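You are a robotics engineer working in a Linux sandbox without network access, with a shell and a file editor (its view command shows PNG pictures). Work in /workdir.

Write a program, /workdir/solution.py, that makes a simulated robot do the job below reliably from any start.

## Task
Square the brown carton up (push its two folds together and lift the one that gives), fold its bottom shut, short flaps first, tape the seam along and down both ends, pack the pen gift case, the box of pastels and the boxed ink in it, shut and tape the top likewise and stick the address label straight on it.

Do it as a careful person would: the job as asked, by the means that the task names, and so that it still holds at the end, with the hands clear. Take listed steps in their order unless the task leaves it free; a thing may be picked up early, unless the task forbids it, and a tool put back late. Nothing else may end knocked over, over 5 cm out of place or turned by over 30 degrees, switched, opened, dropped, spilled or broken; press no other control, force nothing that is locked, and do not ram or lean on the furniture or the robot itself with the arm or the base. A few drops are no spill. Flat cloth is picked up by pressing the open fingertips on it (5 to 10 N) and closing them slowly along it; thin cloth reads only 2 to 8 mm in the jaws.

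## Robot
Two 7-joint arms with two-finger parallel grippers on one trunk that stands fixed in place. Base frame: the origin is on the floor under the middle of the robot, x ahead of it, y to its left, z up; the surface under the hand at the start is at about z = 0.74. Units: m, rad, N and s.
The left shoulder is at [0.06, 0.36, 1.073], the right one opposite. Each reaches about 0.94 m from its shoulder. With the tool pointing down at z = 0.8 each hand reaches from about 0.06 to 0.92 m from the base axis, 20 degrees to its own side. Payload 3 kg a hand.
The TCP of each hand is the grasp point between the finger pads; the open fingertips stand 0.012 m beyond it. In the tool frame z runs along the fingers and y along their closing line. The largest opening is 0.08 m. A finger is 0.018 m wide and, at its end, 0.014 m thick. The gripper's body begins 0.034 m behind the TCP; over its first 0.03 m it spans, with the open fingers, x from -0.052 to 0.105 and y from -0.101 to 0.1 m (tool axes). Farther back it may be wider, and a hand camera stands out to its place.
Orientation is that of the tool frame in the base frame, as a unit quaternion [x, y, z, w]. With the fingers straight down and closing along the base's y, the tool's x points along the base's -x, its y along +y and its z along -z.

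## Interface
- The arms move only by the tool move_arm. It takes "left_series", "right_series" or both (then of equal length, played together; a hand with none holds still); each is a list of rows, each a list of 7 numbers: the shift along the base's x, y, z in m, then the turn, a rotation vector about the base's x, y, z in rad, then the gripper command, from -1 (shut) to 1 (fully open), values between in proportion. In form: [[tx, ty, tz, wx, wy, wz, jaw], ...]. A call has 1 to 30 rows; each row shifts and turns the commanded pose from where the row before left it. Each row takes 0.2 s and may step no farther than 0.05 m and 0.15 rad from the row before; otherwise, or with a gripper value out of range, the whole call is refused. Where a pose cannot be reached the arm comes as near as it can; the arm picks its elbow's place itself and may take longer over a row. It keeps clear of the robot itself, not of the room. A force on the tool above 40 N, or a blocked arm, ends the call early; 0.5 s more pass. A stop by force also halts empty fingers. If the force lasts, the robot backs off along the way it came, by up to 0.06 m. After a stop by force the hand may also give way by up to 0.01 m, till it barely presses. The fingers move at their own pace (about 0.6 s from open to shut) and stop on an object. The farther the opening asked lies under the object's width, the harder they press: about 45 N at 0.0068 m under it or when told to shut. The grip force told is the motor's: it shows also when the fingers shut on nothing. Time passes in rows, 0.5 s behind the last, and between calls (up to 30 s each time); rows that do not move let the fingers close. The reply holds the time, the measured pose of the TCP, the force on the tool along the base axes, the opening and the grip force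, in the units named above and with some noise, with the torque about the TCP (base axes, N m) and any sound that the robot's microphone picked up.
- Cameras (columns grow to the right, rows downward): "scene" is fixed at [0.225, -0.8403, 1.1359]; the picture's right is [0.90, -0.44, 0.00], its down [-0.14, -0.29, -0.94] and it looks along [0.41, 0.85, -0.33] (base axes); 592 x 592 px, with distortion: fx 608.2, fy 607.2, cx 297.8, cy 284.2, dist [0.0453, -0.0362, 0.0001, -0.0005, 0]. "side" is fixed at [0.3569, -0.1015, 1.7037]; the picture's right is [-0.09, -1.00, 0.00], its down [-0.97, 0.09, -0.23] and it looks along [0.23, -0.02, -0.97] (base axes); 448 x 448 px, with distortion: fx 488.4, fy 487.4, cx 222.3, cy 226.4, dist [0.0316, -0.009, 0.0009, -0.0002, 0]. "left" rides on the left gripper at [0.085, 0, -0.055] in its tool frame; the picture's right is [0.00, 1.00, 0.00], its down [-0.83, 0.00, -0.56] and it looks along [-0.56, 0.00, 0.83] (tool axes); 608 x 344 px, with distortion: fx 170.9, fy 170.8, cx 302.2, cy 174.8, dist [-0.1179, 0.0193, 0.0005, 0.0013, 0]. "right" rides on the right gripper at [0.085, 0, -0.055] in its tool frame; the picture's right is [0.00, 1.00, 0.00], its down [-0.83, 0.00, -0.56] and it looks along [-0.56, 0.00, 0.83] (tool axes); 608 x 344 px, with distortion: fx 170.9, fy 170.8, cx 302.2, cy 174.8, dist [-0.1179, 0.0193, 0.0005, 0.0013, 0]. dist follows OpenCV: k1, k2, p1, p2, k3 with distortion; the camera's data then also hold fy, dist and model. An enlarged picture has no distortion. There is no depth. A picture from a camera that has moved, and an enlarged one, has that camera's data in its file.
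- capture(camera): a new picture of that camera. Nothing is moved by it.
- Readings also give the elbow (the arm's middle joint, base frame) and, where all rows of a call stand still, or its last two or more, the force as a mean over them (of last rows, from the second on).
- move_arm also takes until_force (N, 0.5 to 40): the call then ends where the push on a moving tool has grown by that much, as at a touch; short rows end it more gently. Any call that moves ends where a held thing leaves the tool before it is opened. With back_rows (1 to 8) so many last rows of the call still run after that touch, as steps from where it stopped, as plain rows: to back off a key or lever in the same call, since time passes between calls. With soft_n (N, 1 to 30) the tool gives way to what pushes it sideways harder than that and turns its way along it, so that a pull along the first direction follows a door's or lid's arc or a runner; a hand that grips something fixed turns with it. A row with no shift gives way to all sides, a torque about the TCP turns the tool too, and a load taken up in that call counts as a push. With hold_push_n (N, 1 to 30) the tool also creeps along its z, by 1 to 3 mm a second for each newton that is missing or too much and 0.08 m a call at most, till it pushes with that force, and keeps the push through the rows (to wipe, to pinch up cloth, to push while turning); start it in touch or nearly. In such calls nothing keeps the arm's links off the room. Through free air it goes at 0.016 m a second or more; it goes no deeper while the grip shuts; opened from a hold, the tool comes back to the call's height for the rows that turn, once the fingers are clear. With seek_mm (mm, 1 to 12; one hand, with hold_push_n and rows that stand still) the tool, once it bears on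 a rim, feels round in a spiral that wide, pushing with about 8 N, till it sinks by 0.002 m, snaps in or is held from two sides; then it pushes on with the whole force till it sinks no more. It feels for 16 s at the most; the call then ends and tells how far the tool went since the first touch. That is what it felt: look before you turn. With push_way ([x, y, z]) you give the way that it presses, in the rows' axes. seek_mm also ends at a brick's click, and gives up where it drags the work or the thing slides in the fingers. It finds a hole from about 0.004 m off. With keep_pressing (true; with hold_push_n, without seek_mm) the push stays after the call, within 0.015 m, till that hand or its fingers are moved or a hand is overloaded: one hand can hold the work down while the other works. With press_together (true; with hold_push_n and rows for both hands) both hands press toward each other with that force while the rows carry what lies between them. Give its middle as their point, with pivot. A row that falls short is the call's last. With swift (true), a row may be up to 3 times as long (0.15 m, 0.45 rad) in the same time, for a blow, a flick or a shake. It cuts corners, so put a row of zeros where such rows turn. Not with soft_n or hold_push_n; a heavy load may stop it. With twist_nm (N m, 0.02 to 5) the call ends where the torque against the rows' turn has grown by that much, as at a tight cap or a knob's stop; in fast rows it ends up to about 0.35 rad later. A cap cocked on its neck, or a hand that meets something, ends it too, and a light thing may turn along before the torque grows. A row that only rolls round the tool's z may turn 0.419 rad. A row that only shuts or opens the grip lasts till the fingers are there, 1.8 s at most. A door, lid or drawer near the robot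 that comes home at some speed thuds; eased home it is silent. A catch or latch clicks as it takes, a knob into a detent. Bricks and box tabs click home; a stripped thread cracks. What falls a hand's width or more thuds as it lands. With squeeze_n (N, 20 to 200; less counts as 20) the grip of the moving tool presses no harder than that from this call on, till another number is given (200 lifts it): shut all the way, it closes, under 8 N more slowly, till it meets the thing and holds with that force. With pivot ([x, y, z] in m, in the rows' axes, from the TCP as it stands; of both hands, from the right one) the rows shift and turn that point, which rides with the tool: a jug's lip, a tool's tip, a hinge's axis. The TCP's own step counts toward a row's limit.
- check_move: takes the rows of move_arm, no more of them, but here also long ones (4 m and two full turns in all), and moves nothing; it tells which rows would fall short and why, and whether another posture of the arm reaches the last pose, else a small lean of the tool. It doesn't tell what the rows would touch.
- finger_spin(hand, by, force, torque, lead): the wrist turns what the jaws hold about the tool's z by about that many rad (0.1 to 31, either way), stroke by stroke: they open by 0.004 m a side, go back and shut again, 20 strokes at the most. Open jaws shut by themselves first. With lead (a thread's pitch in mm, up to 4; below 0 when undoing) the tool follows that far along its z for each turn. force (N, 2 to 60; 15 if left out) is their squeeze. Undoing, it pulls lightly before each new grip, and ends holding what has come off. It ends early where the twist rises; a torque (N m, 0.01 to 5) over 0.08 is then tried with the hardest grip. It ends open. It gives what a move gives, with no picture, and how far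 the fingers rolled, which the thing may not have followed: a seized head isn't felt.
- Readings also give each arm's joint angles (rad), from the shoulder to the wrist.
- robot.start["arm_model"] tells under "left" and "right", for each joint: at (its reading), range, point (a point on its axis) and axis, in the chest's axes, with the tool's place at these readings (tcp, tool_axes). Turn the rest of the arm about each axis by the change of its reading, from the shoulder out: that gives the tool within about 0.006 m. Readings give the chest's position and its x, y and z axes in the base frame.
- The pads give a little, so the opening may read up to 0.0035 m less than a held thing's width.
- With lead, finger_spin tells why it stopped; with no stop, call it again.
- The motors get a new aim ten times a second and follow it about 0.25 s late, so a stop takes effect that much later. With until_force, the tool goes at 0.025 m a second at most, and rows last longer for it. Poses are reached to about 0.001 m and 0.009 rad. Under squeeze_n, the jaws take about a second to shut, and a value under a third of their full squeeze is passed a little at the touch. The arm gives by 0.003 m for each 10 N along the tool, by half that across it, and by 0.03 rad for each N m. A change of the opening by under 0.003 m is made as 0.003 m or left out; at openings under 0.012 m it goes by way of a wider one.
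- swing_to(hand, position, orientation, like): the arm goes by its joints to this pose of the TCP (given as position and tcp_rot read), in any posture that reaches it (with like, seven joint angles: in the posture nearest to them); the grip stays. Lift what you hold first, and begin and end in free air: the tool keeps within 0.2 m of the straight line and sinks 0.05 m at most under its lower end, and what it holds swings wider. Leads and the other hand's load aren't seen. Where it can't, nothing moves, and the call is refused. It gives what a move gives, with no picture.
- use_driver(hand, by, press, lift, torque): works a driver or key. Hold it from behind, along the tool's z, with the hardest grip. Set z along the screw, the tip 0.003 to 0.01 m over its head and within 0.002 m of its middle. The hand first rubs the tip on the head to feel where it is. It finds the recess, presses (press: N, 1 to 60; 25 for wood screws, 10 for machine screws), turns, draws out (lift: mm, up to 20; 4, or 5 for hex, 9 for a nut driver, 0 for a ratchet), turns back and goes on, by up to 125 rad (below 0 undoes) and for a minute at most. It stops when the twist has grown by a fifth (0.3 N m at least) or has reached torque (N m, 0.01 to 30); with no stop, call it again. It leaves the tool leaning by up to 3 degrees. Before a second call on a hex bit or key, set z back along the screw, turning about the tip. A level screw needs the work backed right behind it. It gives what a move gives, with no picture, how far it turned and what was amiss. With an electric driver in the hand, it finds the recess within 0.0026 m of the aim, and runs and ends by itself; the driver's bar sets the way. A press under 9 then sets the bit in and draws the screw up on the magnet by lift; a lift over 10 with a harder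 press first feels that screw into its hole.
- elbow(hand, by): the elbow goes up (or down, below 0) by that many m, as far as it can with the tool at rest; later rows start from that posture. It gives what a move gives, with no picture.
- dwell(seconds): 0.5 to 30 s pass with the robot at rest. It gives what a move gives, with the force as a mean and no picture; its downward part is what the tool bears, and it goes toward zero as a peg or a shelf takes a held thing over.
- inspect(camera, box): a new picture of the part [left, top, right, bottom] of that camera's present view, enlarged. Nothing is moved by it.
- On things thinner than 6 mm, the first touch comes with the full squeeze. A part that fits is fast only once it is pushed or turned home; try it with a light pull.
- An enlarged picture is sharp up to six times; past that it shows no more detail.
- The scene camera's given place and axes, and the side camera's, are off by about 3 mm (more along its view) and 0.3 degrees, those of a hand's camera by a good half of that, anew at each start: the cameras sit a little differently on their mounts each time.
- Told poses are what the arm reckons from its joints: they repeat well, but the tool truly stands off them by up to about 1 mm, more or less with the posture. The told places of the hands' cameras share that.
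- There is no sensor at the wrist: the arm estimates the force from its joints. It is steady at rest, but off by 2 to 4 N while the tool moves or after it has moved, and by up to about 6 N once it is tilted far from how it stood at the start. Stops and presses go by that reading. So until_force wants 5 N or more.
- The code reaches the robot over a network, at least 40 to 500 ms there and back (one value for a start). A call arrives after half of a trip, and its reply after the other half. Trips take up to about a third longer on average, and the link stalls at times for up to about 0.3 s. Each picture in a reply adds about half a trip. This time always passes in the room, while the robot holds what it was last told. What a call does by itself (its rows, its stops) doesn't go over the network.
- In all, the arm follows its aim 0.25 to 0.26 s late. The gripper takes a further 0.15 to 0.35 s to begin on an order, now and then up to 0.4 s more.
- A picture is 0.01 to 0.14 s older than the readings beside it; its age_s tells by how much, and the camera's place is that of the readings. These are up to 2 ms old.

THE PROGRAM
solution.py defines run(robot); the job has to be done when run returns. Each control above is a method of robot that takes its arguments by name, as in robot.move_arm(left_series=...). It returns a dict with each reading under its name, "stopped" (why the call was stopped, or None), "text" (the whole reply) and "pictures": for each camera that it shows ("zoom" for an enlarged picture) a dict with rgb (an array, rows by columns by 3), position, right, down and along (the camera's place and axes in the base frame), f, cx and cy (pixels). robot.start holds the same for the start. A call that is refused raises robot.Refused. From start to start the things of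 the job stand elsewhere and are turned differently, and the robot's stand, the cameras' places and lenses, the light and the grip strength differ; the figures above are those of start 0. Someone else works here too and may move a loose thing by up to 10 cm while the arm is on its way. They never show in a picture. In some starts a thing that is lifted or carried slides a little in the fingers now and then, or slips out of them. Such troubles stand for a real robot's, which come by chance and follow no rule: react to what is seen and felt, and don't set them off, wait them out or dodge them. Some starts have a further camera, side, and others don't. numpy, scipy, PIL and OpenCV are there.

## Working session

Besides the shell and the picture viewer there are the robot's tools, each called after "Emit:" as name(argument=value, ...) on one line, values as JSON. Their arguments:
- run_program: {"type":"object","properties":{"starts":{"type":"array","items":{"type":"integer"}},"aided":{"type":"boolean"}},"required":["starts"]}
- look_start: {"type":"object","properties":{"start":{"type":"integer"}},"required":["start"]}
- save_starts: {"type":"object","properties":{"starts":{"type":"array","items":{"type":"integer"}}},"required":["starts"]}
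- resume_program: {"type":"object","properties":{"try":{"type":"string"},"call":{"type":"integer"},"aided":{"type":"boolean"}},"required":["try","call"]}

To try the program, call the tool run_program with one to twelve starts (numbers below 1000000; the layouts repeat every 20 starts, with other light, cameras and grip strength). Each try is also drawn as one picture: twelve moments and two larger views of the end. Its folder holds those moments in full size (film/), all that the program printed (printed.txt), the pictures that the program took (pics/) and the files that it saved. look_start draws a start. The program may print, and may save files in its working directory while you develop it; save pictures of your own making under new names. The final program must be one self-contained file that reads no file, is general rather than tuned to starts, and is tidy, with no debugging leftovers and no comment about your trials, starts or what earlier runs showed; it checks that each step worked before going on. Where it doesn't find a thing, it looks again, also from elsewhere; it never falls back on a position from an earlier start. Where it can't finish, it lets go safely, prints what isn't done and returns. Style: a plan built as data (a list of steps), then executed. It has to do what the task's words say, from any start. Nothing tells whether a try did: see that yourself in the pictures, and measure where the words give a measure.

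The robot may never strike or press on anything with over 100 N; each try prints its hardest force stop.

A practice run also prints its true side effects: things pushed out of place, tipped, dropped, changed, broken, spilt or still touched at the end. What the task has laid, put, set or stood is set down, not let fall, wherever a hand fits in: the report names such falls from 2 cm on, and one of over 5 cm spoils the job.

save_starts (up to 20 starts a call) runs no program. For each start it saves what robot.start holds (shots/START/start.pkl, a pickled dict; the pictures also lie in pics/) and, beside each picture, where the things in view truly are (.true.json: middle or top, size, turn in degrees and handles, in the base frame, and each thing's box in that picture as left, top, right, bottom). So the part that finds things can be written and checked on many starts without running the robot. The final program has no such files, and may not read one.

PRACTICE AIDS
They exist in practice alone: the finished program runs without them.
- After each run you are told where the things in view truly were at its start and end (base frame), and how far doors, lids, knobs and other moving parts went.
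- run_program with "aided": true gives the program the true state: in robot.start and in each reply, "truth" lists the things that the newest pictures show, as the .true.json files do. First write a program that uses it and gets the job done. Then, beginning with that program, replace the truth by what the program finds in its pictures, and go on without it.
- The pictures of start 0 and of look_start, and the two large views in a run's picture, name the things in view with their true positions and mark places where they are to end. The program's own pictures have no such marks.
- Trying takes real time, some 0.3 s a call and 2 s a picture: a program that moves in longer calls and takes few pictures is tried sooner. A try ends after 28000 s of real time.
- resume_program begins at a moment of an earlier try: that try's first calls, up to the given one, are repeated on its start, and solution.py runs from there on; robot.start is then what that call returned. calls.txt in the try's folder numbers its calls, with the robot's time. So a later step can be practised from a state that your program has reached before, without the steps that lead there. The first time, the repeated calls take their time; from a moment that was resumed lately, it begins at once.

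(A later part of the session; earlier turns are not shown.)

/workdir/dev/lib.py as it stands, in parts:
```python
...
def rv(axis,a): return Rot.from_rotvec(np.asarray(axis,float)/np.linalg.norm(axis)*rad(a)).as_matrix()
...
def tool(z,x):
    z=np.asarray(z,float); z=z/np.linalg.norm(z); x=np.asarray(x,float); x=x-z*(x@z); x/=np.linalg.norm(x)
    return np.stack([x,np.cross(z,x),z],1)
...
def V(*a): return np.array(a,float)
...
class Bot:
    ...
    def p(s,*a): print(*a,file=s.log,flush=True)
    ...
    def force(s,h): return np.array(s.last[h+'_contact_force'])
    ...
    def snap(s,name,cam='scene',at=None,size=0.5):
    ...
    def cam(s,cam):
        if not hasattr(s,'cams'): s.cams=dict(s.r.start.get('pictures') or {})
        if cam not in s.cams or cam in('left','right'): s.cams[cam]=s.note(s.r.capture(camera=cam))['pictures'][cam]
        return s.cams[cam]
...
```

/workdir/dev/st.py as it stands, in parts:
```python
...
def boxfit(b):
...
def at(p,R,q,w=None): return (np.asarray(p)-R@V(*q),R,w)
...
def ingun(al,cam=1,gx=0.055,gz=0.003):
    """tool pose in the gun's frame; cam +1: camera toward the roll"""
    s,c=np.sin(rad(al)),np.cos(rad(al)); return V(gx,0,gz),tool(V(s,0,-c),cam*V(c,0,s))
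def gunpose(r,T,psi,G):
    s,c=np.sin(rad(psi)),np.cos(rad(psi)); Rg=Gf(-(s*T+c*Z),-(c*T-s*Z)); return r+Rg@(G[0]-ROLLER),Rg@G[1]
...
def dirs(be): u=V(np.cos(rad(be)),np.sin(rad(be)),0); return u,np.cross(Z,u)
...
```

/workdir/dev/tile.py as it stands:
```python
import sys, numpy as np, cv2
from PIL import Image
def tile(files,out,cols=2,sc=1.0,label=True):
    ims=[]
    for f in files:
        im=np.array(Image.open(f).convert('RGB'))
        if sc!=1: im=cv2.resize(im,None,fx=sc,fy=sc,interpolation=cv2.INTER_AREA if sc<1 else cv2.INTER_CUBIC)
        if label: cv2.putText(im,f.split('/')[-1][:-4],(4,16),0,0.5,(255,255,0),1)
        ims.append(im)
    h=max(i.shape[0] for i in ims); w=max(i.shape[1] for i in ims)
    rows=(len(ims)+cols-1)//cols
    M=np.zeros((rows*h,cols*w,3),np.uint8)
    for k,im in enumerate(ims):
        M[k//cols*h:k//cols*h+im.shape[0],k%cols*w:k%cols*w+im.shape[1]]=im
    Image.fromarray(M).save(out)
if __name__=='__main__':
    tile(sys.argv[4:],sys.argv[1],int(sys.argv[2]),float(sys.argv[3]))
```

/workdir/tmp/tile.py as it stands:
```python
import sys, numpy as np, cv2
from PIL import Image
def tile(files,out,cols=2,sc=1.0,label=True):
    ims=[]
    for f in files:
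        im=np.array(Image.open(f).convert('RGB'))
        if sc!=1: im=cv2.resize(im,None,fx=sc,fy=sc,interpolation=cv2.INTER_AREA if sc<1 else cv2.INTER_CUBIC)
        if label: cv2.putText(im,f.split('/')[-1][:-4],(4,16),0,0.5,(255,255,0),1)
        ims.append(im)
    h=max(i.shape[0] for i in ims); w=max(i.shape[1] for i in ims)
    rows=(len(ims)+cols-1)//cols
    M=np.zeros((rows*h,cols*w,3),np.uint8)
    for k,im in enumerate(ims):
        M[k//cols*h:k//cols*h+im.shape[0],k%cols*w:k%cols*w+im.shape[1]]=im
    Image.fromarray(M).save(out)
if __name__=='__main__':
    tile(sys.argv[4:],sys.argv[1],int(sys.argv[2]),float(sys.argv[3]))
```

View /workdir/tmp/v.png

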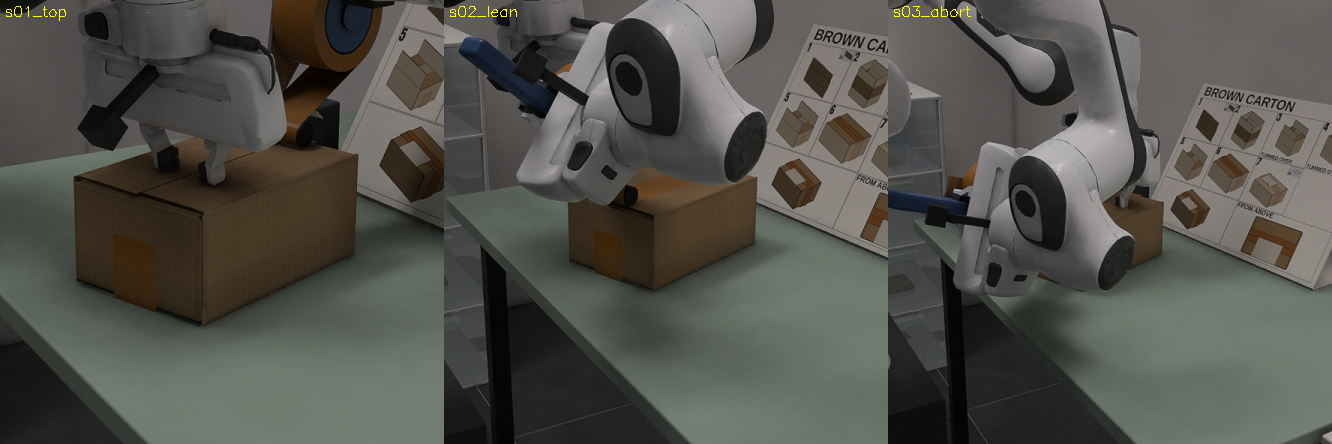

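```bash
cd /workdir; for r in 064 066 067 068 069 070 071; do d=$(ls -d runs/${r}_*); echo "== $d"; grep -v "^import\|^from\|^@\|^def\|P=lambda\|H=lambda\|M=V" $d/solution.py | cut -c1-230 | head -12; grep -v "carton\|  q " $d/log.txt | sed 's/|L [^|]*//' | cut -c1-110 | head -24; done; grep -n "gunballs" -A8 dev/clear.py | head -20
```

```text
== runs/064_start15
    if b.last['right_opening']<0.015: raise Abort
    z=0.004
    b.go(left=[H(0.08),H(0.01)],right=P(0.1,z,50),v=0.02,tag='left on'); b.go(left=H(-0.008),right=(None,),v=0.004,tag='hold'); joints(b)
    hold=dict(left=H(-0.008))
    b.go(right=[P(0.108,z,55),P(0.111,0.002,60),P(0.110,-0.003,65),P(0.106,-0.008,68),P(0.104,-0.012,68)],v=0.002,w=0.04,tag='corner',**hold); b.cam('left'); b.carton()
    for zz in(-0.025,-0.04,-0.06):
        b.go(right=P(0.104,zz,68),v=0.004,tag='down',**hold); b.cam('left'); b.carton(); b.p('   torque',b.last['right_torque'])
    b.go(right=P(0.116,-0.06,52),v=0.004,w=0.04,tag='lean',**hold)
    b.go(right=P(0.122,-0.065,42),v=0.004,w=0.04,tag='lean',**hold)
    b.go(right=P(0.126,-0.075,42),v=0.004,w=0.04,tag='pull',**hold); b.carton()
    b.go(right=P(0.135,-0.07,42),v=0.004,**hold)
    b.go(right=[P(0.135,0.05,35)],left=H(0.05),v=0.02)
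[305] left on |R 304,-290,1056 e0,1,0 1d F0,2,1 o21.9/42
[307] hold |R 304,-290,1056 e0,1,0 1d F1,1,2 o21.9/42
[317] corner |R 259,-310,1001 e-7,-1,3 1d F-22,-7,15 o22.3/42
[320] down |R 260,-309,987 e-6,-1,2 2d F-18,-7,11 o23.8/43
   torque [0.68, -0.84, 0.23]
[322] down |R 260,-310,974 e-6,-2,4 4d F-19,-10,18 o24.8/43
   torque [1.02, -2.01, -0.29]
[324] down |R 260,-310,954 e-5,-2,4 6d F-22,-11,19 o26.6/42
   torque [1.29, -2.95, -0.56]
[328] lean |R 285,-299,988 e0,1,0 0d F1,2,-8 o22.5/42
[330] lean |R 304,-290,1001 e0,1,0 0d F0,2,-8 o22.2/42
[332] pull |R 300,-293,992 e0,0,0 0d F0,2,-6 o22.2/42
[333]  |R 292,-296,996 e0,1,0 0d F1,2,-7 o22.2/42
[335]  |R 311,-288,1127 e1,0,0 0d F2,2,-7 o22.2/41
[339]  |R 566,-336,1191 e0,1,0 0d F0,3,-7 o22.1/42 heard:snap
== runs/066_start15
    if b.last['right_opening']<0.015: raise Abort
    z=0.004
    b.go(left=[H(0.08),H(0.01)],right=P(0.1,z,50),v=0.02,tag='left on'); b.go(left=H(-0.008),right=(None,),v=0.004,tag='hold'); joints(b)
    hold=dict(left=H(-0.008))
    b.go(right=[P(0.108,z,55),P(0.116,0.006,58),P(0.123,0.002,65)],v=0.003,w=0.04,tag='corner',**hold); b.cam('left'); b.carton()
    b.go(right=P(0.108,0.001,65),v=0.003,tag='in',**hold)
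    for zz in(-0.015,-0.035,-0.05):
        b.go(right=P(0.108,zz,65),v=0.004,tag='down',**hold); b.cam('left'); b.carton(); b.p('   torque',b.last['right_torque'])
    b.go(right=P(0.114,-0.052,52),v=0.004,w=0.04,tag='lean',**hold)
    b.go(right=P(0.120,-0.06,42),v=0.004,w=0.04,tag='lean',**hold)
    b.go(right=P(0.124,-0.07,40),v=0.004,w=0.04,tag='pull',**hold); b.carton()
    b.go(right=P(0.135,-0.07,42),v=0.004,**hold)
[305] left on |R 304,-290,1056 e-1,1,0 1d F0,2,0 o21.9/42
[307] hold |R 304,-290,1056 e-1,0,0 1d F1,2,0 o21.9/42
[313] corner |R 253,-313,1019 e0,1,-1 1d F4,0,-5 o22.1/42
[316] in |R 263,-307,1019 e-4,0,0 1d F-12,-3,1 o22.1/42
[317] down |R 264,-307,1002 e-2,1,-1 2d F-6,0,-7 o22.1/42
   torque [-0.08, 1.08, 0.13]
[320] down |R 264,-307,981 e-2,1,-1 2d F-5,0,-7 o22.1/42
   torque [-0.03, 0.98, 0.36]
[322] down |R 265,-307,966 e-2,0,-1 2d F-5,1,-5 o22.1/42
   torque [-0.23, 0.94, 0.37]
[325] lean |R 287,-298,994 e0,1,-2 1d F0,3,-7 o22.1/42
[327] lean |R 305,-289,1005 e0,1,-2 0d F0,2,-8 o22.1/42
[329] pull |R 307,-289,998 e0,1,-2 0d F2,2,-7 o22.1/42
[331]  |R 292,-295,995 e0,1,-2 0d F1,3,-8 o22.1/42
[333]  |R 310,-287,1125 e0,1,-1 0d F1,3,-7 o22.1/42
[336]  |R 567,-335,1189 e1,1,-2 1d F0,3,-7 o22.1/42 heard:snap
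== runs/067_start15
    if b.last['right_opening']<0.015: raise Abort
    z=0.004
    b.go(left=[H(0.08),H(0.01)],right=P(0.1,z,50),v=0.02,tag='left on'); b.go(left=H(-0.008),right=(None,),v=0.004,tag='hold')
    hold=dict(left=H(-0.008))
    b.go(right=[P(0.108,z,55),P(0.116,0.006,65),P(0.123,-0.002,82)],v=0.004,w=0.04,tag='corner',**hold)
    b.go(right=P(0.110,-0.003,82),v=0.003,tag='in',**hold)
    for zz in(-0.015,-0.035,-0.05):
        b.go(right=P(0.110,zz,82),v=0.004,tag='down',**hold); b.p('   torque',b.last['right_torque'])
    joints(b); b.snap('wall',at=V(0.2,-0.35,0.9),size=0.9)
    b.go(right=P(0.116,-0.052,60),v=0.008,w=0.06,tag='lean',**hold)
    b.go(right=P(0.120,-0.06,42),v=0.008,w=0.06,tag='lean',**hold)
    b.go(right=P(0.122,-0.07,40),v=0.004,w=0.04,tag='pull',**hold)
[305] left on |R 304,-290,1056 e-1,1,0 1d F0,2,0 o21.9/42
[307] hold |R 304,-290,1056 e-1,0,0 1d F1,2,0 o21.9/42
[316] corner |R 230,-324,966 e0,1,-2 0d F0,3,-7 o22.1/42
[317] in |R 241,-318,967 e-1,0,0 1d F-4,0,-2 o22.1/43
[319] down |R 240,-319,956 e-1,0,1 3d F-7,-1,4 o22.5/42
   torque [0.85, -0.95, 0.3]
[321] down |R 241,-318,936 e0,1,1 3d F-4,-1,2 o24.8/42
   torque [0.85, -1.06, 0.19]
[322] down |R 241,-318,922 e-1,1,2 4d F-6,0,8 o25.8/42
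   torque [1.1, -1.81, 0.34]
[326] lean |R 270,-305,981 e1,1,3 6d F-1,0,11 o26.8/42
[328] lean |R 306,-289,1010 e1,1,4 7d F-1,0,16 o30.1/42
[329] pull |R 310,-288,1004 e1,1,4 7d F0,-1,18 o31.9/41
[331]  |R 293,-294,999 e1,2,3 6d F4,2,13 o32.3/42
[333]  |R 310,-286,1124 e0,2,-2 0d F1,2,-8 o26.1/42 heard:snap
[337]  |R 566,-334,1189 e1,2,-2 1d F0,2,-6 o26.1/42
== runs/068_start15
    if b.last['right_opening']<0.015: raise Abort
    z=0.004
    b.go(left=[H(0.08),H(0.01)],right=P(0.1,z,50),v=0.02,tag='left on'); b.go(left=H(-0.008),right=(None,),v=0.004,tag='hold')
    hold=dict(left=H(-0.008))
    b.go(right=[P(0.108,z,55),P(0.116,0.006,65),P(0.124,0.0,72),P(0.124,-0.014,82)],v=0.004,w=0.04,tag='corner',**hold)
    b.go(right=P(0.110,-0.014,82),v=0.003,tag='in',**hold)
    for zz in(-0.025,-0.04,-0.058):
        b.go(right=P(0.110,zz,82),v=0.004,tag='down',**hold); b.p('   torque',b.last['right_torque'])
    pass
    b.go(right=P(0.116,-0.06,60),v=0.008,w=0.06,tag='lean',**hold)
    b.go(right=P(0.120,-0.066,42),v=0.008,w=0.06,tag='lean',**hold)
    b.go(right=P(0.122,-0.076,40),v=0.004,w=0.04,tag='pull',**hold)
[305] left on |R 304,-290,1056 e0,1,0 1d F0,2,1 o21.9/42
[307] hold |R 304,-290,1056 e0,1,0 1d F1,1,2 o21.9/42
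[316] corner |R 228,-324,955 e-1,0,-1 0d F2,2,-6 o22.1/42
[318] in |R 238,-319,955 e-4,0,-1 1d F-10,-2,-6 o22.1/42
[319] down |R 238,-318,944 e-3,1,-1 1d F-8,-2,-6 o22.1/42
   torque [0.06, 0.75, 0.52]
[321] down |R 238,-318,929 e-4,1,-1 1d F-8,-2,-6 o22.1/42
   torque [0.01, 0.69, 0.49]
[323] down |R 238,-319,910 e-3,0,-2 1d F-9,-1,-5 o22.1/42
   torque [-0.09, 0.7, 0.35]
[326] lean |R 268,-305,968 e-1,1,-2 0d F1,2,-7 o22.1/42
[328] lean |R 304,-288,998 e-1,2,-2 0d F0,3,-7 o22.1/42
[329] pull |R 306,-287,992 e-3,2,-2 0d F-5,0,-3 o22.1/42
[331]  |R 291,-295,994 e-1,1,-2 0d F1,2,-7 o22.1/42
[333]  |R 309,-287,1125 e-1,1,-1 0d F1,2,-8 o22.1/42
[337]  |R 566,-334,1189 e0,2,-3 0d F0,2,-6 o22.1/42 heard:snap
== runs/069_start15
    if b.last['right_opening']<0.015: raise Abort
    z=0.003
    b.go(left=[H(0.08),H(0.01)],right=P(0.1,z,50),v=0.02,tag='left on'); b.go(left=H(-0.008),right=(None,),v=0.004,tag='hold')
    hold=dict(left=H(-0.008))
    rip=lambda r:'rip' in str(r.get('heard'))
    def A():
        b.go(right=P(0.107,z,50),v=0.002,tag='edge',**hold)
        b.go(right=[P(0.112,0.012,52),P(0.124,0.006,58),P(0.124,-0.011,65)],v=0.005,w=0.05,tag='round',**hold)
        return rip(b.go(right=P(0.109,-0.011,65),v=0.003,tag='in',**hold))
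    def B():
        b.go(right=P(0.108,z,55),v=0.002,tag='edge',**hold)
        return rip(b.go(right=[P(0.108+0.005*np.sin(t),0.005*np.cos(t),55+deg(t)/9) for t in rad(V(30,60,90))]+[P(0.113,-0.006,65),P(0.109,-0.011,65)],v=0.002,w=0.04,tag='corner',**hold))
[305] left on |R 304,-289,1055 e0,1,0 2d F1,2,2 o21.9/42
[307] hold |R 304,-290,1055 e0,1,0 1d F2,1,2 o21.9/42
[309] edge |R 298,-292,1055 e0,1,0 2d F2,2,2 o21.9/42
[313] round |R 252,-313,1006 e0,1,-1 0d F1,2,-7 o22.1/42
[315] in |R 262,-307,1006 e-4,1,-1 2d F-9,-1,-7 o22.1/43
[318] down |R 263,-307,977 e-3,1,-1 2d F-9,-2,-5 o22.2/42
[324] back |R 313,-285,1056 e-1,1,1 2d F1,3,0 o21.9/42
[328] edge |R 286,-297,1044 e0,1,-1 0d F1,3,-6 o22.1/42
[335] corner |R 263,-308,1007 e-3,0,0 2d F-7,-1,-6 o22.1/42
[337] down |R 263,-307,978 e-3,1,0 2d F-7,0,-6 o22.1/42
[344] back |R 313,-285,1057 e-1,2,2 1d F1,1,1 o22.1/41
[350] down |R 267,-308,962 e1,0,4 5d F3,0,11 o27.8/42
[352] lean |R 279,-301,986 e0,1,4 6d F0,1,12 o28.3/42
[354] lean |R 307,-289,1006 e1,1,6 7d F0,0,16 o31.0/42
[356]  |R 293,-294,1002 e1,2,5 7d F4,2,15 o31.8/42
[358]  |R 309,-287,1127 e0,1,1 0d F-1,3,-7 o22.1/42
[362]  |R 566,-334,1190 e1,2,-1 0d F-1,1,-8 o22.1/42 heard:snap
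== runs/070_start15
    E=C+0.108*T
    p,R=lookp(E-0.22*v+0.01*Z,E); b.go(left=[(p+0.1*Z,R,0.08),(p,)],right=P(0.1,0.004,50)); boxfit(b)
    def look(n):
        c=b.snap(n,cam='left',at=E+0.01*Z,size=0.12)
        im=ortho({k:(np.array(x) if isinstance(x,list) else x) for k,x in c.items()},C-0.025*v,-T,Z,(-0.16,-0.06),(-0.04,0.06),0.0002)
        Image.fromarray(im).save(f's{b.n:02d}_{n}.png'); b.p(b.truth['blue tape gun']['handles'],b.truth['blue tape gun']['centre'])
    look('a100')
    b.go(right=P(0.108,0.004,55),v=0.002,tag='edge'); look('a108')
    b.go(right=P(0.113,0.0,65),v=0.002,w=0.04,tag='c'); look('a113')
    b.go(right=P(0.116,-0.02,65),v=0.002,w=0.04,tag='c'); look('z20'); boxfit(b)
[306]  |R 304,-290,1056 e-1,1,0 1d F1,2,2 o21.9/42
   box M[ 0.498 -0.202  0.859] a[-0.91 -0.41  0.  ] b[ 0.41 -0.91 -0.  ] th87.9 1e-06
[[0.261, -0.308, 1.094]] [0.337, -0.274, 1.049]
[311] edge |R 285,-298,1045 e-1,1,-1 1d F1,2,2 o21.9/42
[[0.24, -0.318, 1.078]] [0.32, -0.283, 1.041]
[317] c |R 262,-309,1015 e0,0,-3 2d F2,0,-8 o22.1/42
[[0.216, -0.335, 1.041]] [0.296, -0.291, 1.015]
[322] c |R 259,-309,996 e0,2,-2 1d F0,1,-7 o22.1/42
[[0.212, -0.335, 1.022]] [0.293, -0.291, 0.997]
   box M[ 0.502 -0.198  0.859] a[-0.91 -0.41  0.  ] b[ 0.41 -0.91 -0.  ] th87.9 2e-06
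== runs/071_start15
    p,R=lookp(C-0.2*v+0.06*Z,C,20); b.go(left=[(p+0.05*Z,R,0.08),(p,)],right=(None,))
    def look(n,a):
        c=b.snap(n,cam='left',at=C+a*T,size=0.16)
    a=-0.085; z=0.0095
    def roll(a0,n,step):
        out=[]
        for k in range(1,n+1):
            r=b.r.move_arm(right_series=[[*map(float,T*step),0,0,0,-1]]); b.note(r); out.append(f"{(a0+k*step)*1000:.0f}:{r['right_contact_force'][2]:.0f}"+('R' if r.get('heard') else ''))
        b.cmd['right']=P(a0+n*step,z); b.p(*out); return a0+n*step
    b.go(right=P(a,z),v=0.004,w=0.04,tag='start')
    a=roll(a,10,0.005); look('first',a)
    for gap in(0.014,0.028):
[291]  |R 617,-148,1094 e0,0,0 0d F2,3,3 o22.1/42
[294] start |R 589,-161,1098 e0,0,2 0d F0,3,8 o22.1/42
-80:7R -75:8 -70:7 -65:8 -60:8R -55:8 -50:7 -45:7R -40:8 -35:9
[308] gap 0.014 |R 532,-188,1098 e1,-1,2 0d F1,2,9 o22.1/42 heard:rip
-14:9 -7:9R -0:9 7:9 14:8R 21:9
[320] gap 0.028 |R 468,-217,1098 e1,-1,2 0d F2,1,10 o22.1/42 heard:rip
56:8 63:9R 70:9 77:10 84:8R 91:8
[329] lift |R 429,-235,1124 e1,-1,-3 0d F-1,2,-7 o22.1/42
11:def gunballs(pose,G):
12-    Rg=pose[1]@G[1].T; o=pose[0]-Rg@G[0]; return np.c_[o+GUN[:,:3]@Rg.T,GUN[:,3]]
13-def leaf(B,xL):
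14-    d=B[:,:3]-[xL,0,0.74]; n=-d[:,0]*0.808+d[:,2]*0.589; t=d[:,0]*0.589+d[:,2]*0.808
15-    return (np.where(t>0.328,np.hypot(n,t-0.328),n)-B[:,3]).min()
16-def column(B,y=-0.36): return (np.hypot(B[:,0]-0.06,B[:,1]-y)-np.where(B[:,2]<0.88,0.078,0.065)-B[:,3])[B[:,2]<1.15].min()
17-def gap(b1,b2): return (np.linalg.norm(b1[:,None,:3]-b2[None,:,:3],axis=-1)-b1[:,None,3]-b2[None,:,3]).min()
```

```bash
cd /workdir; grep -n "" runs/085_start15/calls.txt | sed -n '383,393p'; cat > solution.py <<'E'
import sys; sys.path.insert(0,'/workdir/dev')
from st import *
@guard
def run(b):
    M=V(0.5097,-0.211,0.79); u,v=dirs(199.5); T=u; top=M[2]+0.0496; G=ingun(0,-1,0.06,0); C=V(M[0],M[1],top)
    P=lambda a,z,psi,s=0:gunpose(C+a/1000*T+z/1000*Z+s*v,T,psi,G)
    H=lambda up:at(M-0.04*u+(0.0496+up)*Z,rv(v,-6)@tool(-Z,u),(0,0,0.012),0.06)
    hold=dict(left=H(-0.011)); b.show=lambda *a,**k:None; line=[]
    def go(*pts,v=0.004,w=0.06):
        r=b.go(right=[P(*p) for p in pts],v=v,w=w,**hold); F=b.force('right')-V(1,2,-7.5); h=str(r.get('heard') or '')
        line.append(f"{pts[-1][0]:.0f},{pts[-1][1]:.0f}:{F@T:.0f}/{F[2]:.0f}"+'R'*h.count('rip')+'S'*h.count('snap')); return F@T,F[2]
    def wall(a,z):
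        for k in range(1,4):
            ft,fz=go((a,z-14*k,68))
            if fz>9: go((a+8,z-14*k,68)); break
            a+=np.clip((ft-6)*0.6,-2,2)
        go((121,-60,55),(124,-64,42),(140,-68,42),(140,50,35),(40,50,35),v=0.012)
    def fresh(psi,z):
        go((50,20,40),v=0.015); go((50,3,40)); go((85,2,50)); go((104,z,psi))
    def feed(psi,z,over=0):
        for a in np.arange(110,125,1.5):
            ft,fz=go((a,z,psi))
            if fz<3 and ft<4: break
        go((a-4,z-5,psi)); wall(a-5,z-5)
    def blind(psi,z,out=124):
        go((out,z,psi),v=0.002); go((out-2,z-4,psi),(114,z-6,psi),v=0.003); wall(114,z-6)
    for i,(f,psi,z) in enumerate([(feed,72,-2),(blind,72,-2),(feed,60,0),(blind,60,-3),(blind,80,-5),(feed,45,2)]):
        if i: fresh(psi,z)
        else: go((104,z,psi))
        f(psi,z); b.p(f.__name__,psi,z,f"o{b.last['right_opening']*1000:.1f}",*line); line.clear()
    b.cam('left'); boxfit(b)
    b.go(right=[P(0.0,100,10,0.15)],left=(b.cmd['left'][0]+0.1*Z-0.05*v,),v=0.02)
    b.snap('end',at=M+0.05*u+0.02*Z,size=0.3)
E
```

```text
383:383 795.6 s move_arm
384:384 799.1 s move_arm
385:385 799.5 s inspect
386:386 803.3 s move_arm
387:387 805.1 s move_arm
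388:388 806.4 s move_arm
389:389 807.7 s move_arm
390:390 808.7 s move_arm
391:391 810.0 s move_arm
392:392 811.5 s move_arm
393:393 813.0 s move_arm
```

Emit:
resume_program(try="085_start15", call=387, aided=true)

```text
start 15: the program ran to its end; ended at 810 s after 3 calls; force stops 1, the hardest at 41 N; side effects: parcel back top is still touched; parcel front top is still touched; parcel gun is still touched; picture: runs/086_start15/film.png
truly, at the start (base frame, m): brown carton middle [0.477, -0.254, 0.742], turned -92.0 degrees; pen gift case middle [0.391, 0.054, 0.753], turned -81.0 degrees; brown carton inside top [0.435, -0.253, 0.813], turned -92.0 degrees; box of pastels middle [0.493, 0.088, 0.752], turned -50.0 degrees; boxed ink middle [0.499, -0.033, 0.766], turned 167.0 degrees; address label middle [0.676, 0.021, 0.815], turned -76.0 degrees; brown carton back top flap middle [0.555, -0.398, 0.751], turned to 0.0 degrees (shut 90.0, open 0.0); brown carton right top flap middle [0.55, -0.432, 0.744], turned to -0.0 degrees (shut 90.0, open 0.0); brown carton back wall middle [0.471, -0.394, 0.751], turned to 178.0 degrees (shut 90.0, open 0.0); brown carton right wall middle [0.47, -0.429, 0.744], turned to 2.0 degrees (shut 90.0, open 0.0); blue tape gun middle [0.609, -0.6, 0.769], turned 2.0 degrees; label feeder middle [0.702, 0.027, 0.777], turned -76.0 degrees; brown carton back bottom flap middle [0.388, -0.391, 0.751], turned to 0.0 degrees (shut 90.0, open 0.0); brown carton right bottom flap middle [0.39, -0.426, 0.744], turned to -0.0 degrees (shut 90.0, open 0.0); brown carton front top flap middle [0.561, -0.258, 0.742], turned to 0.0 degrees (shut 90.0, open 0.0); carton leaflet middle [0.791, -0.285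, 0.873], turned -90.0 degrees
truly, at the end (base frame, m): brown carton middle [0.484, -0.144, 0.79], turned 20.0 degrees; boxed ink middle [0.508, -0.195, 0.798], turned -161.0 degrees; address label middle [0.676, 0.021, 0.815], turned -76.0 degrees; brown carton right top flap middle [0.578, -0.188, 0.834], turned to 90.1 degrees (shut 90.0, open 0.0); brown carton back top flap middle [0.525, -0.244, 0.838], turned to 90.3 degrees (shut 90.0, open 0.0); brown carton front top flap middle [0.496, -0.178, 0.838], turned to 90.3 degrees (shut 90.0, open 0.0); blue tape gun middle [0.317, -0.28, 0.951], turned 19.0 degrees; brown carton back wall middle [0.536, -0.278, 0.79], turned to 92.1 degrees (shut 90.0, open 0.0); brown carton left top flap middle [0.443, -0.234, 0.834], turned to 90.0 degrees (shut 90.0, open 0.0); brown carton back bottom flap middle [0.525, -0.244, 0.742], turned to 90.0 degrees (shut 90.0, open 0.0); brown carton front bottom flap middle [0.496, -0.178, 0.742], turned to 90.0 degrees (shut 90.0, open 0.0); brown carton left wall middle [0.409, -0.247, 0.79], turned to 87.9 degrees (shut 90.0, open 0.0); label feeder middle [0.702, 0.027, 0.777], turned -76.0 degrees; carton leaflet middle [0.843, -0.261, 0.873], turned -84.0 degrees
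truly, parts that move: brown carton back top flap turns from 90 (shut) to 0 (open) degrees: 0 at the start, 0 to 90.4 on the way, 90.3 at the end; brown carton right top flap turns from 90 (shut) to 0 (open) degrees: -0 at the start, -0 to 90.2 on the way, 90.1 at the end; brown carton back wall turns from 90 (shut) to 0 (open) degrees: 178 at the start, 92.1 to 178 on the way, 92.1 at the end; brown carton right wall turns from 90 (shut) to 0 (open) degrees: 2 at the start, 2 to 87.9 on the way, 87.9 at the end; brown carton back bottom flap turns from 90 (shut) to 0 (open) degrees: 0 at the start, 0 to 90 on the way, 90 at the end; brown carton right bottom flap turns from 90 (shut) to 0 (open) degrees: -0 at the start, -0 to -0 on the way, -0 at the end; brown carton front top flap turns from 90 (shut) to 0 (open) degrees: 0 at the start, 0 to 90.4 on the way, 90.3 at the end; brown carton left top flap turns from 90 (shut) to 0 (open) degrees: 90.1 at the start, 89.6 to 90.1 on the way, 90 at the end
```

```bash
cd /workdir; cat $(ls -d runs/* | tail -1)/log.txt
```

```text
ABORT 
```

```bash
cd /workdir; python3 - <<'E'
s=open('solution.py').read()
s=s.replace("    def go(*pts","    b.go(**hold,right=(None,),v=0.004)\n    def go(*pts").replace("H(-0.011)","H(-0.009)")
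open('solution.py','w').write(s)
E
```

```text
(no output)
```

Emit:
resume_program(try="085_start15", call=386, aided=true)

```text
start 15: the program ran to its end; ended at 837 s after 18 calls; force stops 1, the hardest at 45 N; side effects: parcel back top is still touched; parcel front top is still touched; parcel gun is still touched; picture: runs/087_start15/film.png
truly, at the start (base frame, m): brown carton middle [0.477, -0.254, 0.742], turned -92.0 degrees; pen gift case middle [0.391, 0.054, 0.753], turned -81.0 degrees; brown carton inside top [0.435, -0.253, 0.813], turned -92.0 degrees; box of pastels middle [0.493, 0.088, 0.752], turned -50.0 degrees; boxed ink middle [0.499, -0.033, 0.766], turned 167.0 degrees; address label middle [0.676, 0.021, 0.815], turned -76.0 degrees; brown carton back top flap middle [0.555, -0.398, 0.751], turned to 0.0 degrees (shut 90.0, open 0.0); brown carton right top flap middle [0.55, -0.432, 0.744], turned to -0.0 degrees (shut 90.0, open 0.0); brown carton back wall middle [0.471, -0.394, 0.751], turned to 178.0 degrees (shut 90.0, open 0.0); brown carton right wall middle [0.47, -0.429, 0.744], turned to 2.0 degrees (shut 90.0, open 0.0); blue tape gun middle [0.609, -0.6, 0.769], turned 2.0 degrees; label feeder middle [0.702, 0.027, 0.777], turned -76.0 degrees; brown carton back bottom flap middle [0.388, -0.391, 0.751], turned to 0.0 degrees (shut 90.0, open 0.0); brown carton right bottom flap middle [0.39, -0.426, 0.744], turned to -0.0 degrees (shut 90.0, open 0.0); brown carton front top flap middle [0.561, -0.258, 0.742], turned to 0.0 degrees (shut 90.0, open 0.0); carton leaflet middle [0.791, -0.285, 0.873], turned -90.0 degrees
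truly, at the end (base frame, m): brown carton middle [0.497, -0.139, 0.79], turned 20.0 degrees; boxed ink middle [0.521, -0.19, 0.798], turned -161.0 degrees; address label middle [0.676, 0.021, 0.815], turned -76.0 degrees; brown carton right top flap middle [0.591, -0.183, 0.834], turned to 90.0 degrees (shut 90.0, open 0.0); brown carton back top flap middle [0.539, -0.239, 0.838], turned to 90.3 degrees (shut 90.0, open 0.0); brown carton front top flap middle [0.509, -0.173, 0.838], turned to 90.3 degrees (shut 90.0, open 0.0); blue tape gun middle [0.401, -0.247, 0.995], turned 19.0 degrees; brown carton back wall middle [0.551, -0.272, 0.79], turned to 92.2 degrees (shut 90.0, open 0.0); brown carton left top flap middle [0.457, -0.229, 0.834], turned to 90.0 degrees (shut 90.0, open 0.0); brown carton back bottom flap middle [0.539, -0.239, 0.742], turned to 90.0 degrees (shut 90.0, open 0.0); brown carton front bottom flap middle [0.509, -0.173, 0.742], turned to 90.0 degrees (shut 90.0, open 0.0); brown carton left wall middle [0.423, -0.243, 0.79], turned to 87.8 degrees (shut 90.0, open 0.0); label feeder middle [0.702, 0.027, 0.777], turned -76.0 degrees; carton leaflet middle [0.843, -0.261, 0.873], turned -84.0 degrees
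truly, parts that move: brown carton back top flap turns from 90 (shut) to 0 (open) degrees: 0 at the start, 0 to 90.4 on the way, 90.3 at the end; brown carton right top flap turns from 90 (shut) to 0 (open) degrees: -0 at the start, -0 to 90.2 on the way, 90 at the end; brown carton back wall turns from 90 (shut) to 0 (open) degrees: 178 at the start, 92.1 to 178 on the way, 92.2 at the end; brown carton right wall turns from 90 (shut) to 0 (open) degrees: 2 at the start, 2 to 87.9 on the way, 87.8 at the end; brown carton back bottom flap turns from 90 (shut) to 0 (open) degrees: 0 at the start, 0 to 90 on the way, 90 at the end; brown carton right bottom flap turns from 90 (shut) to 0 (open) degrees: -0 at the start, -0 to -0 on the way, -0 at the end; brown carton front top flap turns from 90 (shut) to 0 (open) degrees: 0 at the start, 0 to 90.4 on the way, 90.3 at the end; brown carton left top flap turns from 90 (shut) to 0 (open) degrees: 90.1 at the start, 89.6 to 90.1 on the way, 90 at the end
```

```bash
cd /workdir; cat $(ls -d runs/* | tail -1)/log.txt
```

```text
feed 72 -2 o22.1 104,-2:-0/10 110,-2:-1/8 112,-2:-1/8 113,-2:1/8 114,-2:2/8 116,-2:3/4 118,-2:1/3 119,-2:1/3 115,-7:13/12 114,-21:6/1R 114,-35:5/2 113,-49:6/2RRS 40,50:-1/-0S
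ABORT 
```

```bash
cd /workdir; cat > solution.py <<'E'
import sys; sys.path.insert(0,'/workdir/dev')
from st import *
@guard
def run(b):
    M=V(0.5097,-0.211,0.79); u,v=dirs(199.5); T=u; top=M[2]+0.0496; G=ingun(0,-1,0.06,0); C=V(M[0],M[1],top)
    P=lambda a,z,psi,s=0:gunpose(C+a/1000*T+z/1000*Z+s*v,T,psi,G)
    H=lambda up:at(M-0.065*u+(0.0496+up)*Z,rv(v,-10)@tool(-Z,u),(0,0,0.012),0.06)
    hold=dict(left=H(-0.011)); b.show=lambda *a,**k:None; line=[]
    b.go(left=H(0.01),right=(None,)); b.go(**hold,right=(None,),v=0.004)
    def go(*pts,v=0.004,w=0.06):
        r=b.go(right=[P(*p) for p in pts],v=v,w=w,**hold); F=b.force('right')-V(1,2,-7.5); h=str(r.get('heard') or '')
        line.append(f"{pts[-1][0]:.0f},{pts[-1][1]:.0f}:{F@T:.0f}/{F[2]:.0f}"+'R'*h.count('rip')+'S'*h.count('snap')); return F@T,F[2]
    def wall(a,z):
        for k in range(1,4):
            ft,fz=go((a,z-12*k,68))
            if fz>9: go((a+8,z-12*k,68)); break
            a+=np.clip((ft-6)*0.6,-2,2)
        go((121,-60,55),(124,-64,42),(140,-68,42),(140,40,50),(80,30,55),v=0.012)
    def fresh(psi,z):
        go((78,2,55)); go((104,z,psi))
    def B(psi,off):
        for a,z in[(112,0),(117,-4),(120,-9),(118,-12),(114,-16)]: go((a+off,z,psi),v=0.002)
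        wall(114+off/2,-16)
    for i,(psi,off) in enumerate([(72,0),(72,3),(72,-3),(72,6),(82,0),(82,3),(60,0),(60,3)]):
        try:
            if i: fresh(psi,2)
            else: go((104,2,psi))
            B(psi,off)
        finally: b.p(psi,off,f"o{b.last['right_opening']*1000:.1f}",*line); line.clear()
    b.cam('left'); boxfit(b)
    b.go(right=[P(100,100,10,0.15)],left=(b.cmd['left'][0]+0.1*Z-0.05*v,),v=0.02)
    b.snap('end',at=M+0.05*u+0.02*Z,size=0.3)
E
```

```text
(no output)
```

Emit:
resume_program(try="085_start15", call=386, aided=true)

```text
start 15: the program ran to its end; ended at 831 s after 14 calls; force stops 1, the hardest at 49 N; side effects: parcel front top is still touched; parcel gun is still touched; picture: runs/088_start15/film.png
truly, at the start (base frame, m): brown carton middle [0.477, -0.254, 0.742], turned -92.0 degrees; pen gift case middle [0.391, 0.054, 0.753], turned -81.0 degrees; brown carton inside top [0.435, -0.253, 0.813], turned -92.0 degrees; box of pastels middle [0.493, 0.088, 0.752], turned -50.0 degrees; boxed ink middle [0.499, -0.033, 0.766], turned 167.0 degrees; address label middle [0.676, 0.021, 0.815], turned -76.0 degrees; brown carton back top flap middle [0.555, -0.398, 0.751], turned to 0.0 degrees (shut 90.0, open 0.0); brown carton right top flap middle [0.55, -0.432, 0.744], turned to -0.0 degrees (shut 90.0, open 0.0); brown carton back wall middle [0.471, -0.394, 0.751], turned to 178.0 degrees (shut 90.0, open 0.0); brown carton right wall middle [0.47, -0.429, 0.744], turned to 2.0 degrees (shut 90.0, open 0.0); blue tape gun middle [0.609, -0.6, 0.769], turned 2.0 degrees; label feeder middle [0.702, 0.027, 0.777], turned -76.0 degrees; brown carton back bottom flap middle [0.388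, -0.391, 0.751], turned to 0.0 degrees (shut 90.0, open 0.0); brown carton right bottom flap middle [0.39, -0.426, 0.744], turned to -0.0 degrees (shut 90.0, open 0.0); brown carton front top flap middle [0.561, -0.258, 0.742], turned to 0.0 degrees (shut 90.0, open 0.0); carton leaflet middle [0.791, -0.285, 0.873], turned -90.0 degrees
truly, at the end (base frame, m): brown carton middle [0.487, -0.144, 0.79], turned 19.0 degrees; address label middle [0.676, 0.021, 0.815], turned -76.0 degrees; brown carton right top flap middle [0.581, -0.189, 0.834], turned to 90.1 degrees (shut 90.0, open 0.0); blue tape gun middle [0.326, -0.28, 0.985], turned 17.0 degrees; brown carton back top flap middle [0.527, -0.245, 0.838], turned to 90.3 degrees (shut 90.0, open 0.0); brown carton front top flap middle [0.499, -0.178, 0.838], turned to 90.3 degrees (shut 90.0, open 0.0); brown carton back wall middle [0.539, -0.278, 0.79], turned to 92.1 degrees (shut 90.0, open 0.0); brown carton back bottom flap middle [0.527, -0.245, 0.742], turned to 90.0 degrees (shut 90.0, open 0.0); brown carton front bottom flap middle [0.499, -0.178, 0.742], turned to 90.0 degrees (shut 90.0, open 0.0); brown carton left top flap middle [0.445, -0.233, 0.834], turned to 90.0 degrees (shut 90.0, open 0.0); brown carton left wall middle [0.412, -0.246, 0.79], turned to 87.9 degrees (shut 90.0, open 0.0); label feeder middle [0.702, 0.027, 0.777], turned -76.0 degrees; carton leaflet middle [0.843, -0.261, 0.873], turned -84.0 degrees
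truly, parts that move: brown carton back top flap turns from 90 (shut) to 0 (open) degrees: 0 at the start, 0 to 90.3 on the way, 90.3 at the end; brown carton right top flap turns from 90 (shut) to 0 (open) degrees: -0 at the start, -0 to 90.1 on the way, 90.1 at the end; brown carton back wall turns from 90 (shut) to 0 (open) degrees: 178 at the start, 92.1 to 178 on the way, 92.1 at the end; brown carton right wall turns from 90 (shut) to 0 (open) degrees: 2 at the start, 2 to 2 on the way, 2 at the end; brown carton back bottom flap turns from 90 (shut) to 0 (open) degrees: 0 at the start, 0 to 90 on the way, 90 at the end; brown carton right bottom flap turns from 90 (shut) to 0 (open) degrees: -0 at the start, -0 to -0 on the way, -0 at the end; brown carton front top flap turns from 90 (shut) to 0 (open) degrees: 0 at the start, 0 to 90.3 on the way, 90.3 at the end; brown carton left top flap turns from 90 (shut) to 0 (open) degrees: 90 at the start, 90 to 90 on the way, 90 at the end
```

```bash
cd /workdir; cat $(ls -d runs/* | tail -1)/log.txt
```

```text
72 0 o22.1 104,2:-1/9 112,0:-0/9 117,-4:5/9 120,-9:3/1R 118,-12:7/2 114,-16:10/2 114,-28:11/1R 116,-40:6/2R 116,-52:4/2RS
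ABORT 
```

```bash
cd /workdir; python3 - <<'E'
s=open('solution.py').read()
s=s.replace("(140,-68,42),(140,40,50),(80,30,55),v=0.012)","(140,-68,42),(145,16,66),(86,16,68),v=0.012)").replace("go((78,2,55))","go((86,3,66))").replace("[(72,0),(72,3)","[(72,3)")
open('solution.py','w').write(s)
E
```

```text
(no output)
```

Emit:
resume_program(try="085_start15", call=386, aided=true)

```text
start 15: the program ran to its end; ended at 973 s after 81 calls; force stops 0; side effects: parcel gun is still touched; picture: runs/089_start15/film.png
truly, at the start (base frame, m): brown carton middle [0.477, -0.254, 0.742], turned -92.0 degrees; pen gift case middle [0.391, 0.054, 0.753], turned -81.0 degrees; brown carton inside top [0.435, -0.253, 0.813], turned -92.0 degrees; box of pastels middle [0.493, 0.088, 0.752], turned -50.0 degrees; boxed ink middle [0.499, -0.033, 0.766], turned 167.0 degrees; address label middle [0.676, 0.021, 0.815], turned -76.0 degrees; brown carton back top flap middle [0.555, -0.398, 0.751], turned to 0.0 degrees (shut 90.0, open 0.0); brown carton right top flap middle [0.55, -0.432, 0.744], turned to -0.0 degrees (shut 90.0, open 0.0); brown carton back wall middle [0.471, -0.394, 0.751], turned to 178.0 degrees (shut 90.0, open 0.0); brown carton right wall middle [0.47, -0.429, 0.744], turned to 2.0 degrees (shut 90.0, open 0.0); blue tape gun middle [0.609, -0.6, 0.769], turned 2.0 degrees; label feeder middle [0.702, 0.027, 0.777], turned -76.0 degrees; brown carton back bottom flap middle [0.388, -0.391, 0.751], turned to 0.0 degrees (shut 90.0, open 0.0); brown carton right bottom flap middle [0.39, -0.426, 0.744], turned to -0.0 degrees (shut 90.0, open 0.0); brown carton front top flap middle [0.561, -0.258, 0.742],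 turned to 0.0 degrees (shut 90.0, open 0.0); carton leaflet middle [0.791, -0.285, 0.873], turned -90.0 degrees
truly, at the end (base frame, m): brown carton middle [0.484, -0.139, 0.79], turned 20.0 degrees; address label middle [0.676, 0.021, 0.815], turned -76.0 degrees; blue tape gun middle [0.494, -0.376, 1.088], turned 18.0 degrees; brown carton right top flap middle [0.578, -0.183, 0.834], turned to 90.1 degrees (shut 90.0, open 0.0); brown carton front top flap middle [0.496, -0.173, 0.838], turned to 90.3 degrees (shut 90.0, open 0.0); brown carton back top flap middle [0.525, -0.239, 0.838], turned to 90.3 degrees (shut 90.0, open 0.0); brown carton left top flap middle [0.443, -0.229, 0.834], turned to 90.0 degrees (shut 90.0, open 0.0); brown carton back wall middle [0.537, -0.272, 0.79], turned to 92.2 degrees (shut 90.0, open 0.0); brown carton front bottom flap middle [0.496, -0.173, 0.742], turned to 90.0 degrees (shut 90.0, open 0.0); brown carton back bottom flap middle [0.525, -0.239, 0.742], turned to 90.0 degrees (shut 90.0, open 0.0); brown carton left wall middle [0.41, -0.242, 0.79], turned to 87.8 degrees (shut 90.0, open 0.0); brown carton left bottom flap middle [0.443, -0.229, 0.745], turned to 89.7 degrees (shut 90.0, open 0.0); label feeder middle [0.702, 0.027, 0.777], turned -76.0 degrees; carton leaflet middle [0.843, -0.261, 0.873], turned -84.0 degrees
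truly, parts that move: brown carton back top flap turns from 90 (shut) to 0 (open) degrees: 0 at the start, 0 to 90.3 on the way, 90.3 at the end; brown carton right top flap turns from 90 (shut) to 0 (open) degrees: -0 at the start, -0 to 90.1 on the way, 90.1 at the end; brown carton back wall turns from 90 (shut) to 0 (open) degrees: 178 at the start, 92.1 to 178 on the way, 92.2 at the end; brown carton right wall turns from 90 (shut) to 0 (open) degrees: 2 at the start, 2 to 2 on the way, 2 at the end; brown carton back bottom flap turns from 90 (shut) to 0 (open) degrees: 0 at the start, 0 to 90 on the way, 90 at the end; brown carton right bottom flap turns from 90 (shut) to 0 (open) degrees: -0 at the start, -0 to -0 on the way, -0 at the end; brown carton front top flap turns from 90 (shut) to 0 (open) degrees: 0 at the start, 0 to 90.4 on the way, 90.3 at the end; brown carton left top flap turns from 90 (shut) to 0 (open) degrees: 90 at the start, 90 to 90 on the way, 90 at the end
```

```bash
cd /workdir; dev/see
```

```text
/workdir/runs/089_start15
72 3 o22.1 104,2:-1/9 115,0:6/8 120,-4:1/1R 123,-9:-0/1 121,-12:2/1 117,-16:6/2 116,-28:10/2R 118,-40:1/1 116,-52:5/3RRS 86,16:1/0
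72 -3 o22.1 86,3:0/8RS 104,2:-1/7R 109,0:0/8 114,-4:9/11 117,-9:7/12 115,-12:15/17 111,-16:22/20 112,-28:30/24 120,-28:11/11 86,16:0/2R
72 6 o22.1 86,3:0/6R 104,2:3/6R 118,0:-2/1 123,-4:-1/-0 126,-9:-0/0 124,-12:0/1 120,-16:-0/2 117,-28:0/0 115,-40:-1/0 113,-52:2/2RRS 86,16:-0/1
82 0 o22.1 86,3:1/9RS 104,2:3/6R 112,0:-2/2 117,-4:-1/2 120,-9:-1/2 118,-12:-0/1 114,-16:0/1 114,-28:1/-0R 112,-40:2/1R 110,-52:7/0RRS 86,16:-1/0
82 3 o22.1 86,3:-0/8RS 104,2:2/4R 115,0:-0/1 120,-4:-3/2 123,-9:-7/5 121,-12:-4/2 117,-16:-1/0 116,-28:1/-1 114,-40:-0/1 112,-52:3/2RRS 86,16:1/1
60 0 o22.1 86,3:1/8RS 104,2:-1/8 112,0:-2/0 117,-4:-1/0 120,-9:-1/1 118,-12:-1/0 114,-16:-0/1 114,-28:-0/0 112,-40:2/0 110,-52:8/0RRS 86,16:1/-0
60 3 o22.1 86,3:1/7RS 104,2:-1/8R 115,0:-0/-1 120,-4:0/-0 123,-9:0/2 121,-12:-1/1 117,-16:-0/1 116,-28:0/0 114,-40:0/0 112,-52:5/2RRS 86,16:-0/-1
   box M[ 0.516 -0.209  0.79 ] a[ 0.94  0.33 -0.  ] b[ 0.33 -0.94 -0.  ] th87.7 8e-07
```

View /workdir/runs/089_start15/s01_end.png

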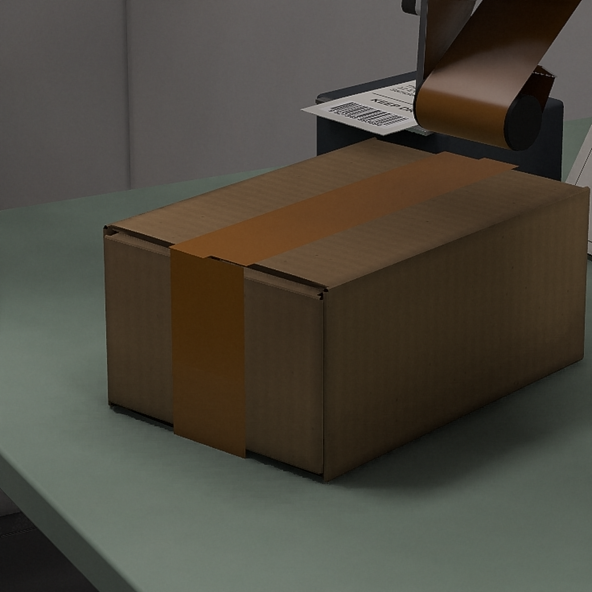

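```bash
cd /workdir; sed -n 1,12p dev/clear.py; ls runs/070_start15 runs/072_start15; python3 dev/tile.py tmp/v.png 3 0.8 runs/070_start15/s0[13]*.png runs/072_start15/s01*.png
```

```text
from st import *
def body(a,q):
    p,R,P,A=a.fk(q); out=[]
    foot=lambda i,x:P[i]+A[i]*((x-P[i])@A[i])
    S=P[1]; E=foot(3,S); W=foot(5,E); J=foot(6,W)
    def seg(u,v,r,n): out.extend([np.r_[u+(v-u)*t,r] for t in np.linspace(0,1,n)])
    seg(S,E,.065,5); seg(E-0.05*A[3],E+0.05*A[3],.06,3); F=foot(4,E); seg(F,W,.055,7); seg(W,W+0.06*A[5],.055,2); seg(W,J,.05,2); seg(J-0.015*R[:,2],p-0.13*R[:,2],.046,4)
    seg(p-0.07*R[:,2]-0.07*R[:,1],p-0.07*R[:,2]+0.07*R[:,1],.033,5); out.append(np.r_[p+R@[.093,0,-.072],.02]); out.append(np.r_[p+R@[-.04,0,-.068],.02]); out.append(np.r_[p,.015])
    return np.array(out)
GUN=np.array([[-.045,0,0,.018],[-.01,0,0,.018],[.03,0,0,.018],[.13,.023,0.0,.056],[.234,-.039,0,.014],[.245,0.0,0,.014]])
def gunballs(pose,G):
    Rg=pose[1]@G[1].T; o=pose[0]-Rg@G[0]; return np.c_[o+GUN[:,:3]@Rg.T,GUN[:,3]]
runs/070_start15:
calls.txt
film
film.png
log.txt
pics
printed.txt
s01_a100.json
s01_a100.png
s02_a108.json
s02_a108.png
s03_a113.json
s03_a113.png
s04_z20.json
s04_z20.png
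solution.py

runs/072_start15:
calls.txt
film
film.png
log.txt
pics
printed.txt
s01_end.json
s01_end.png
solution.py
```

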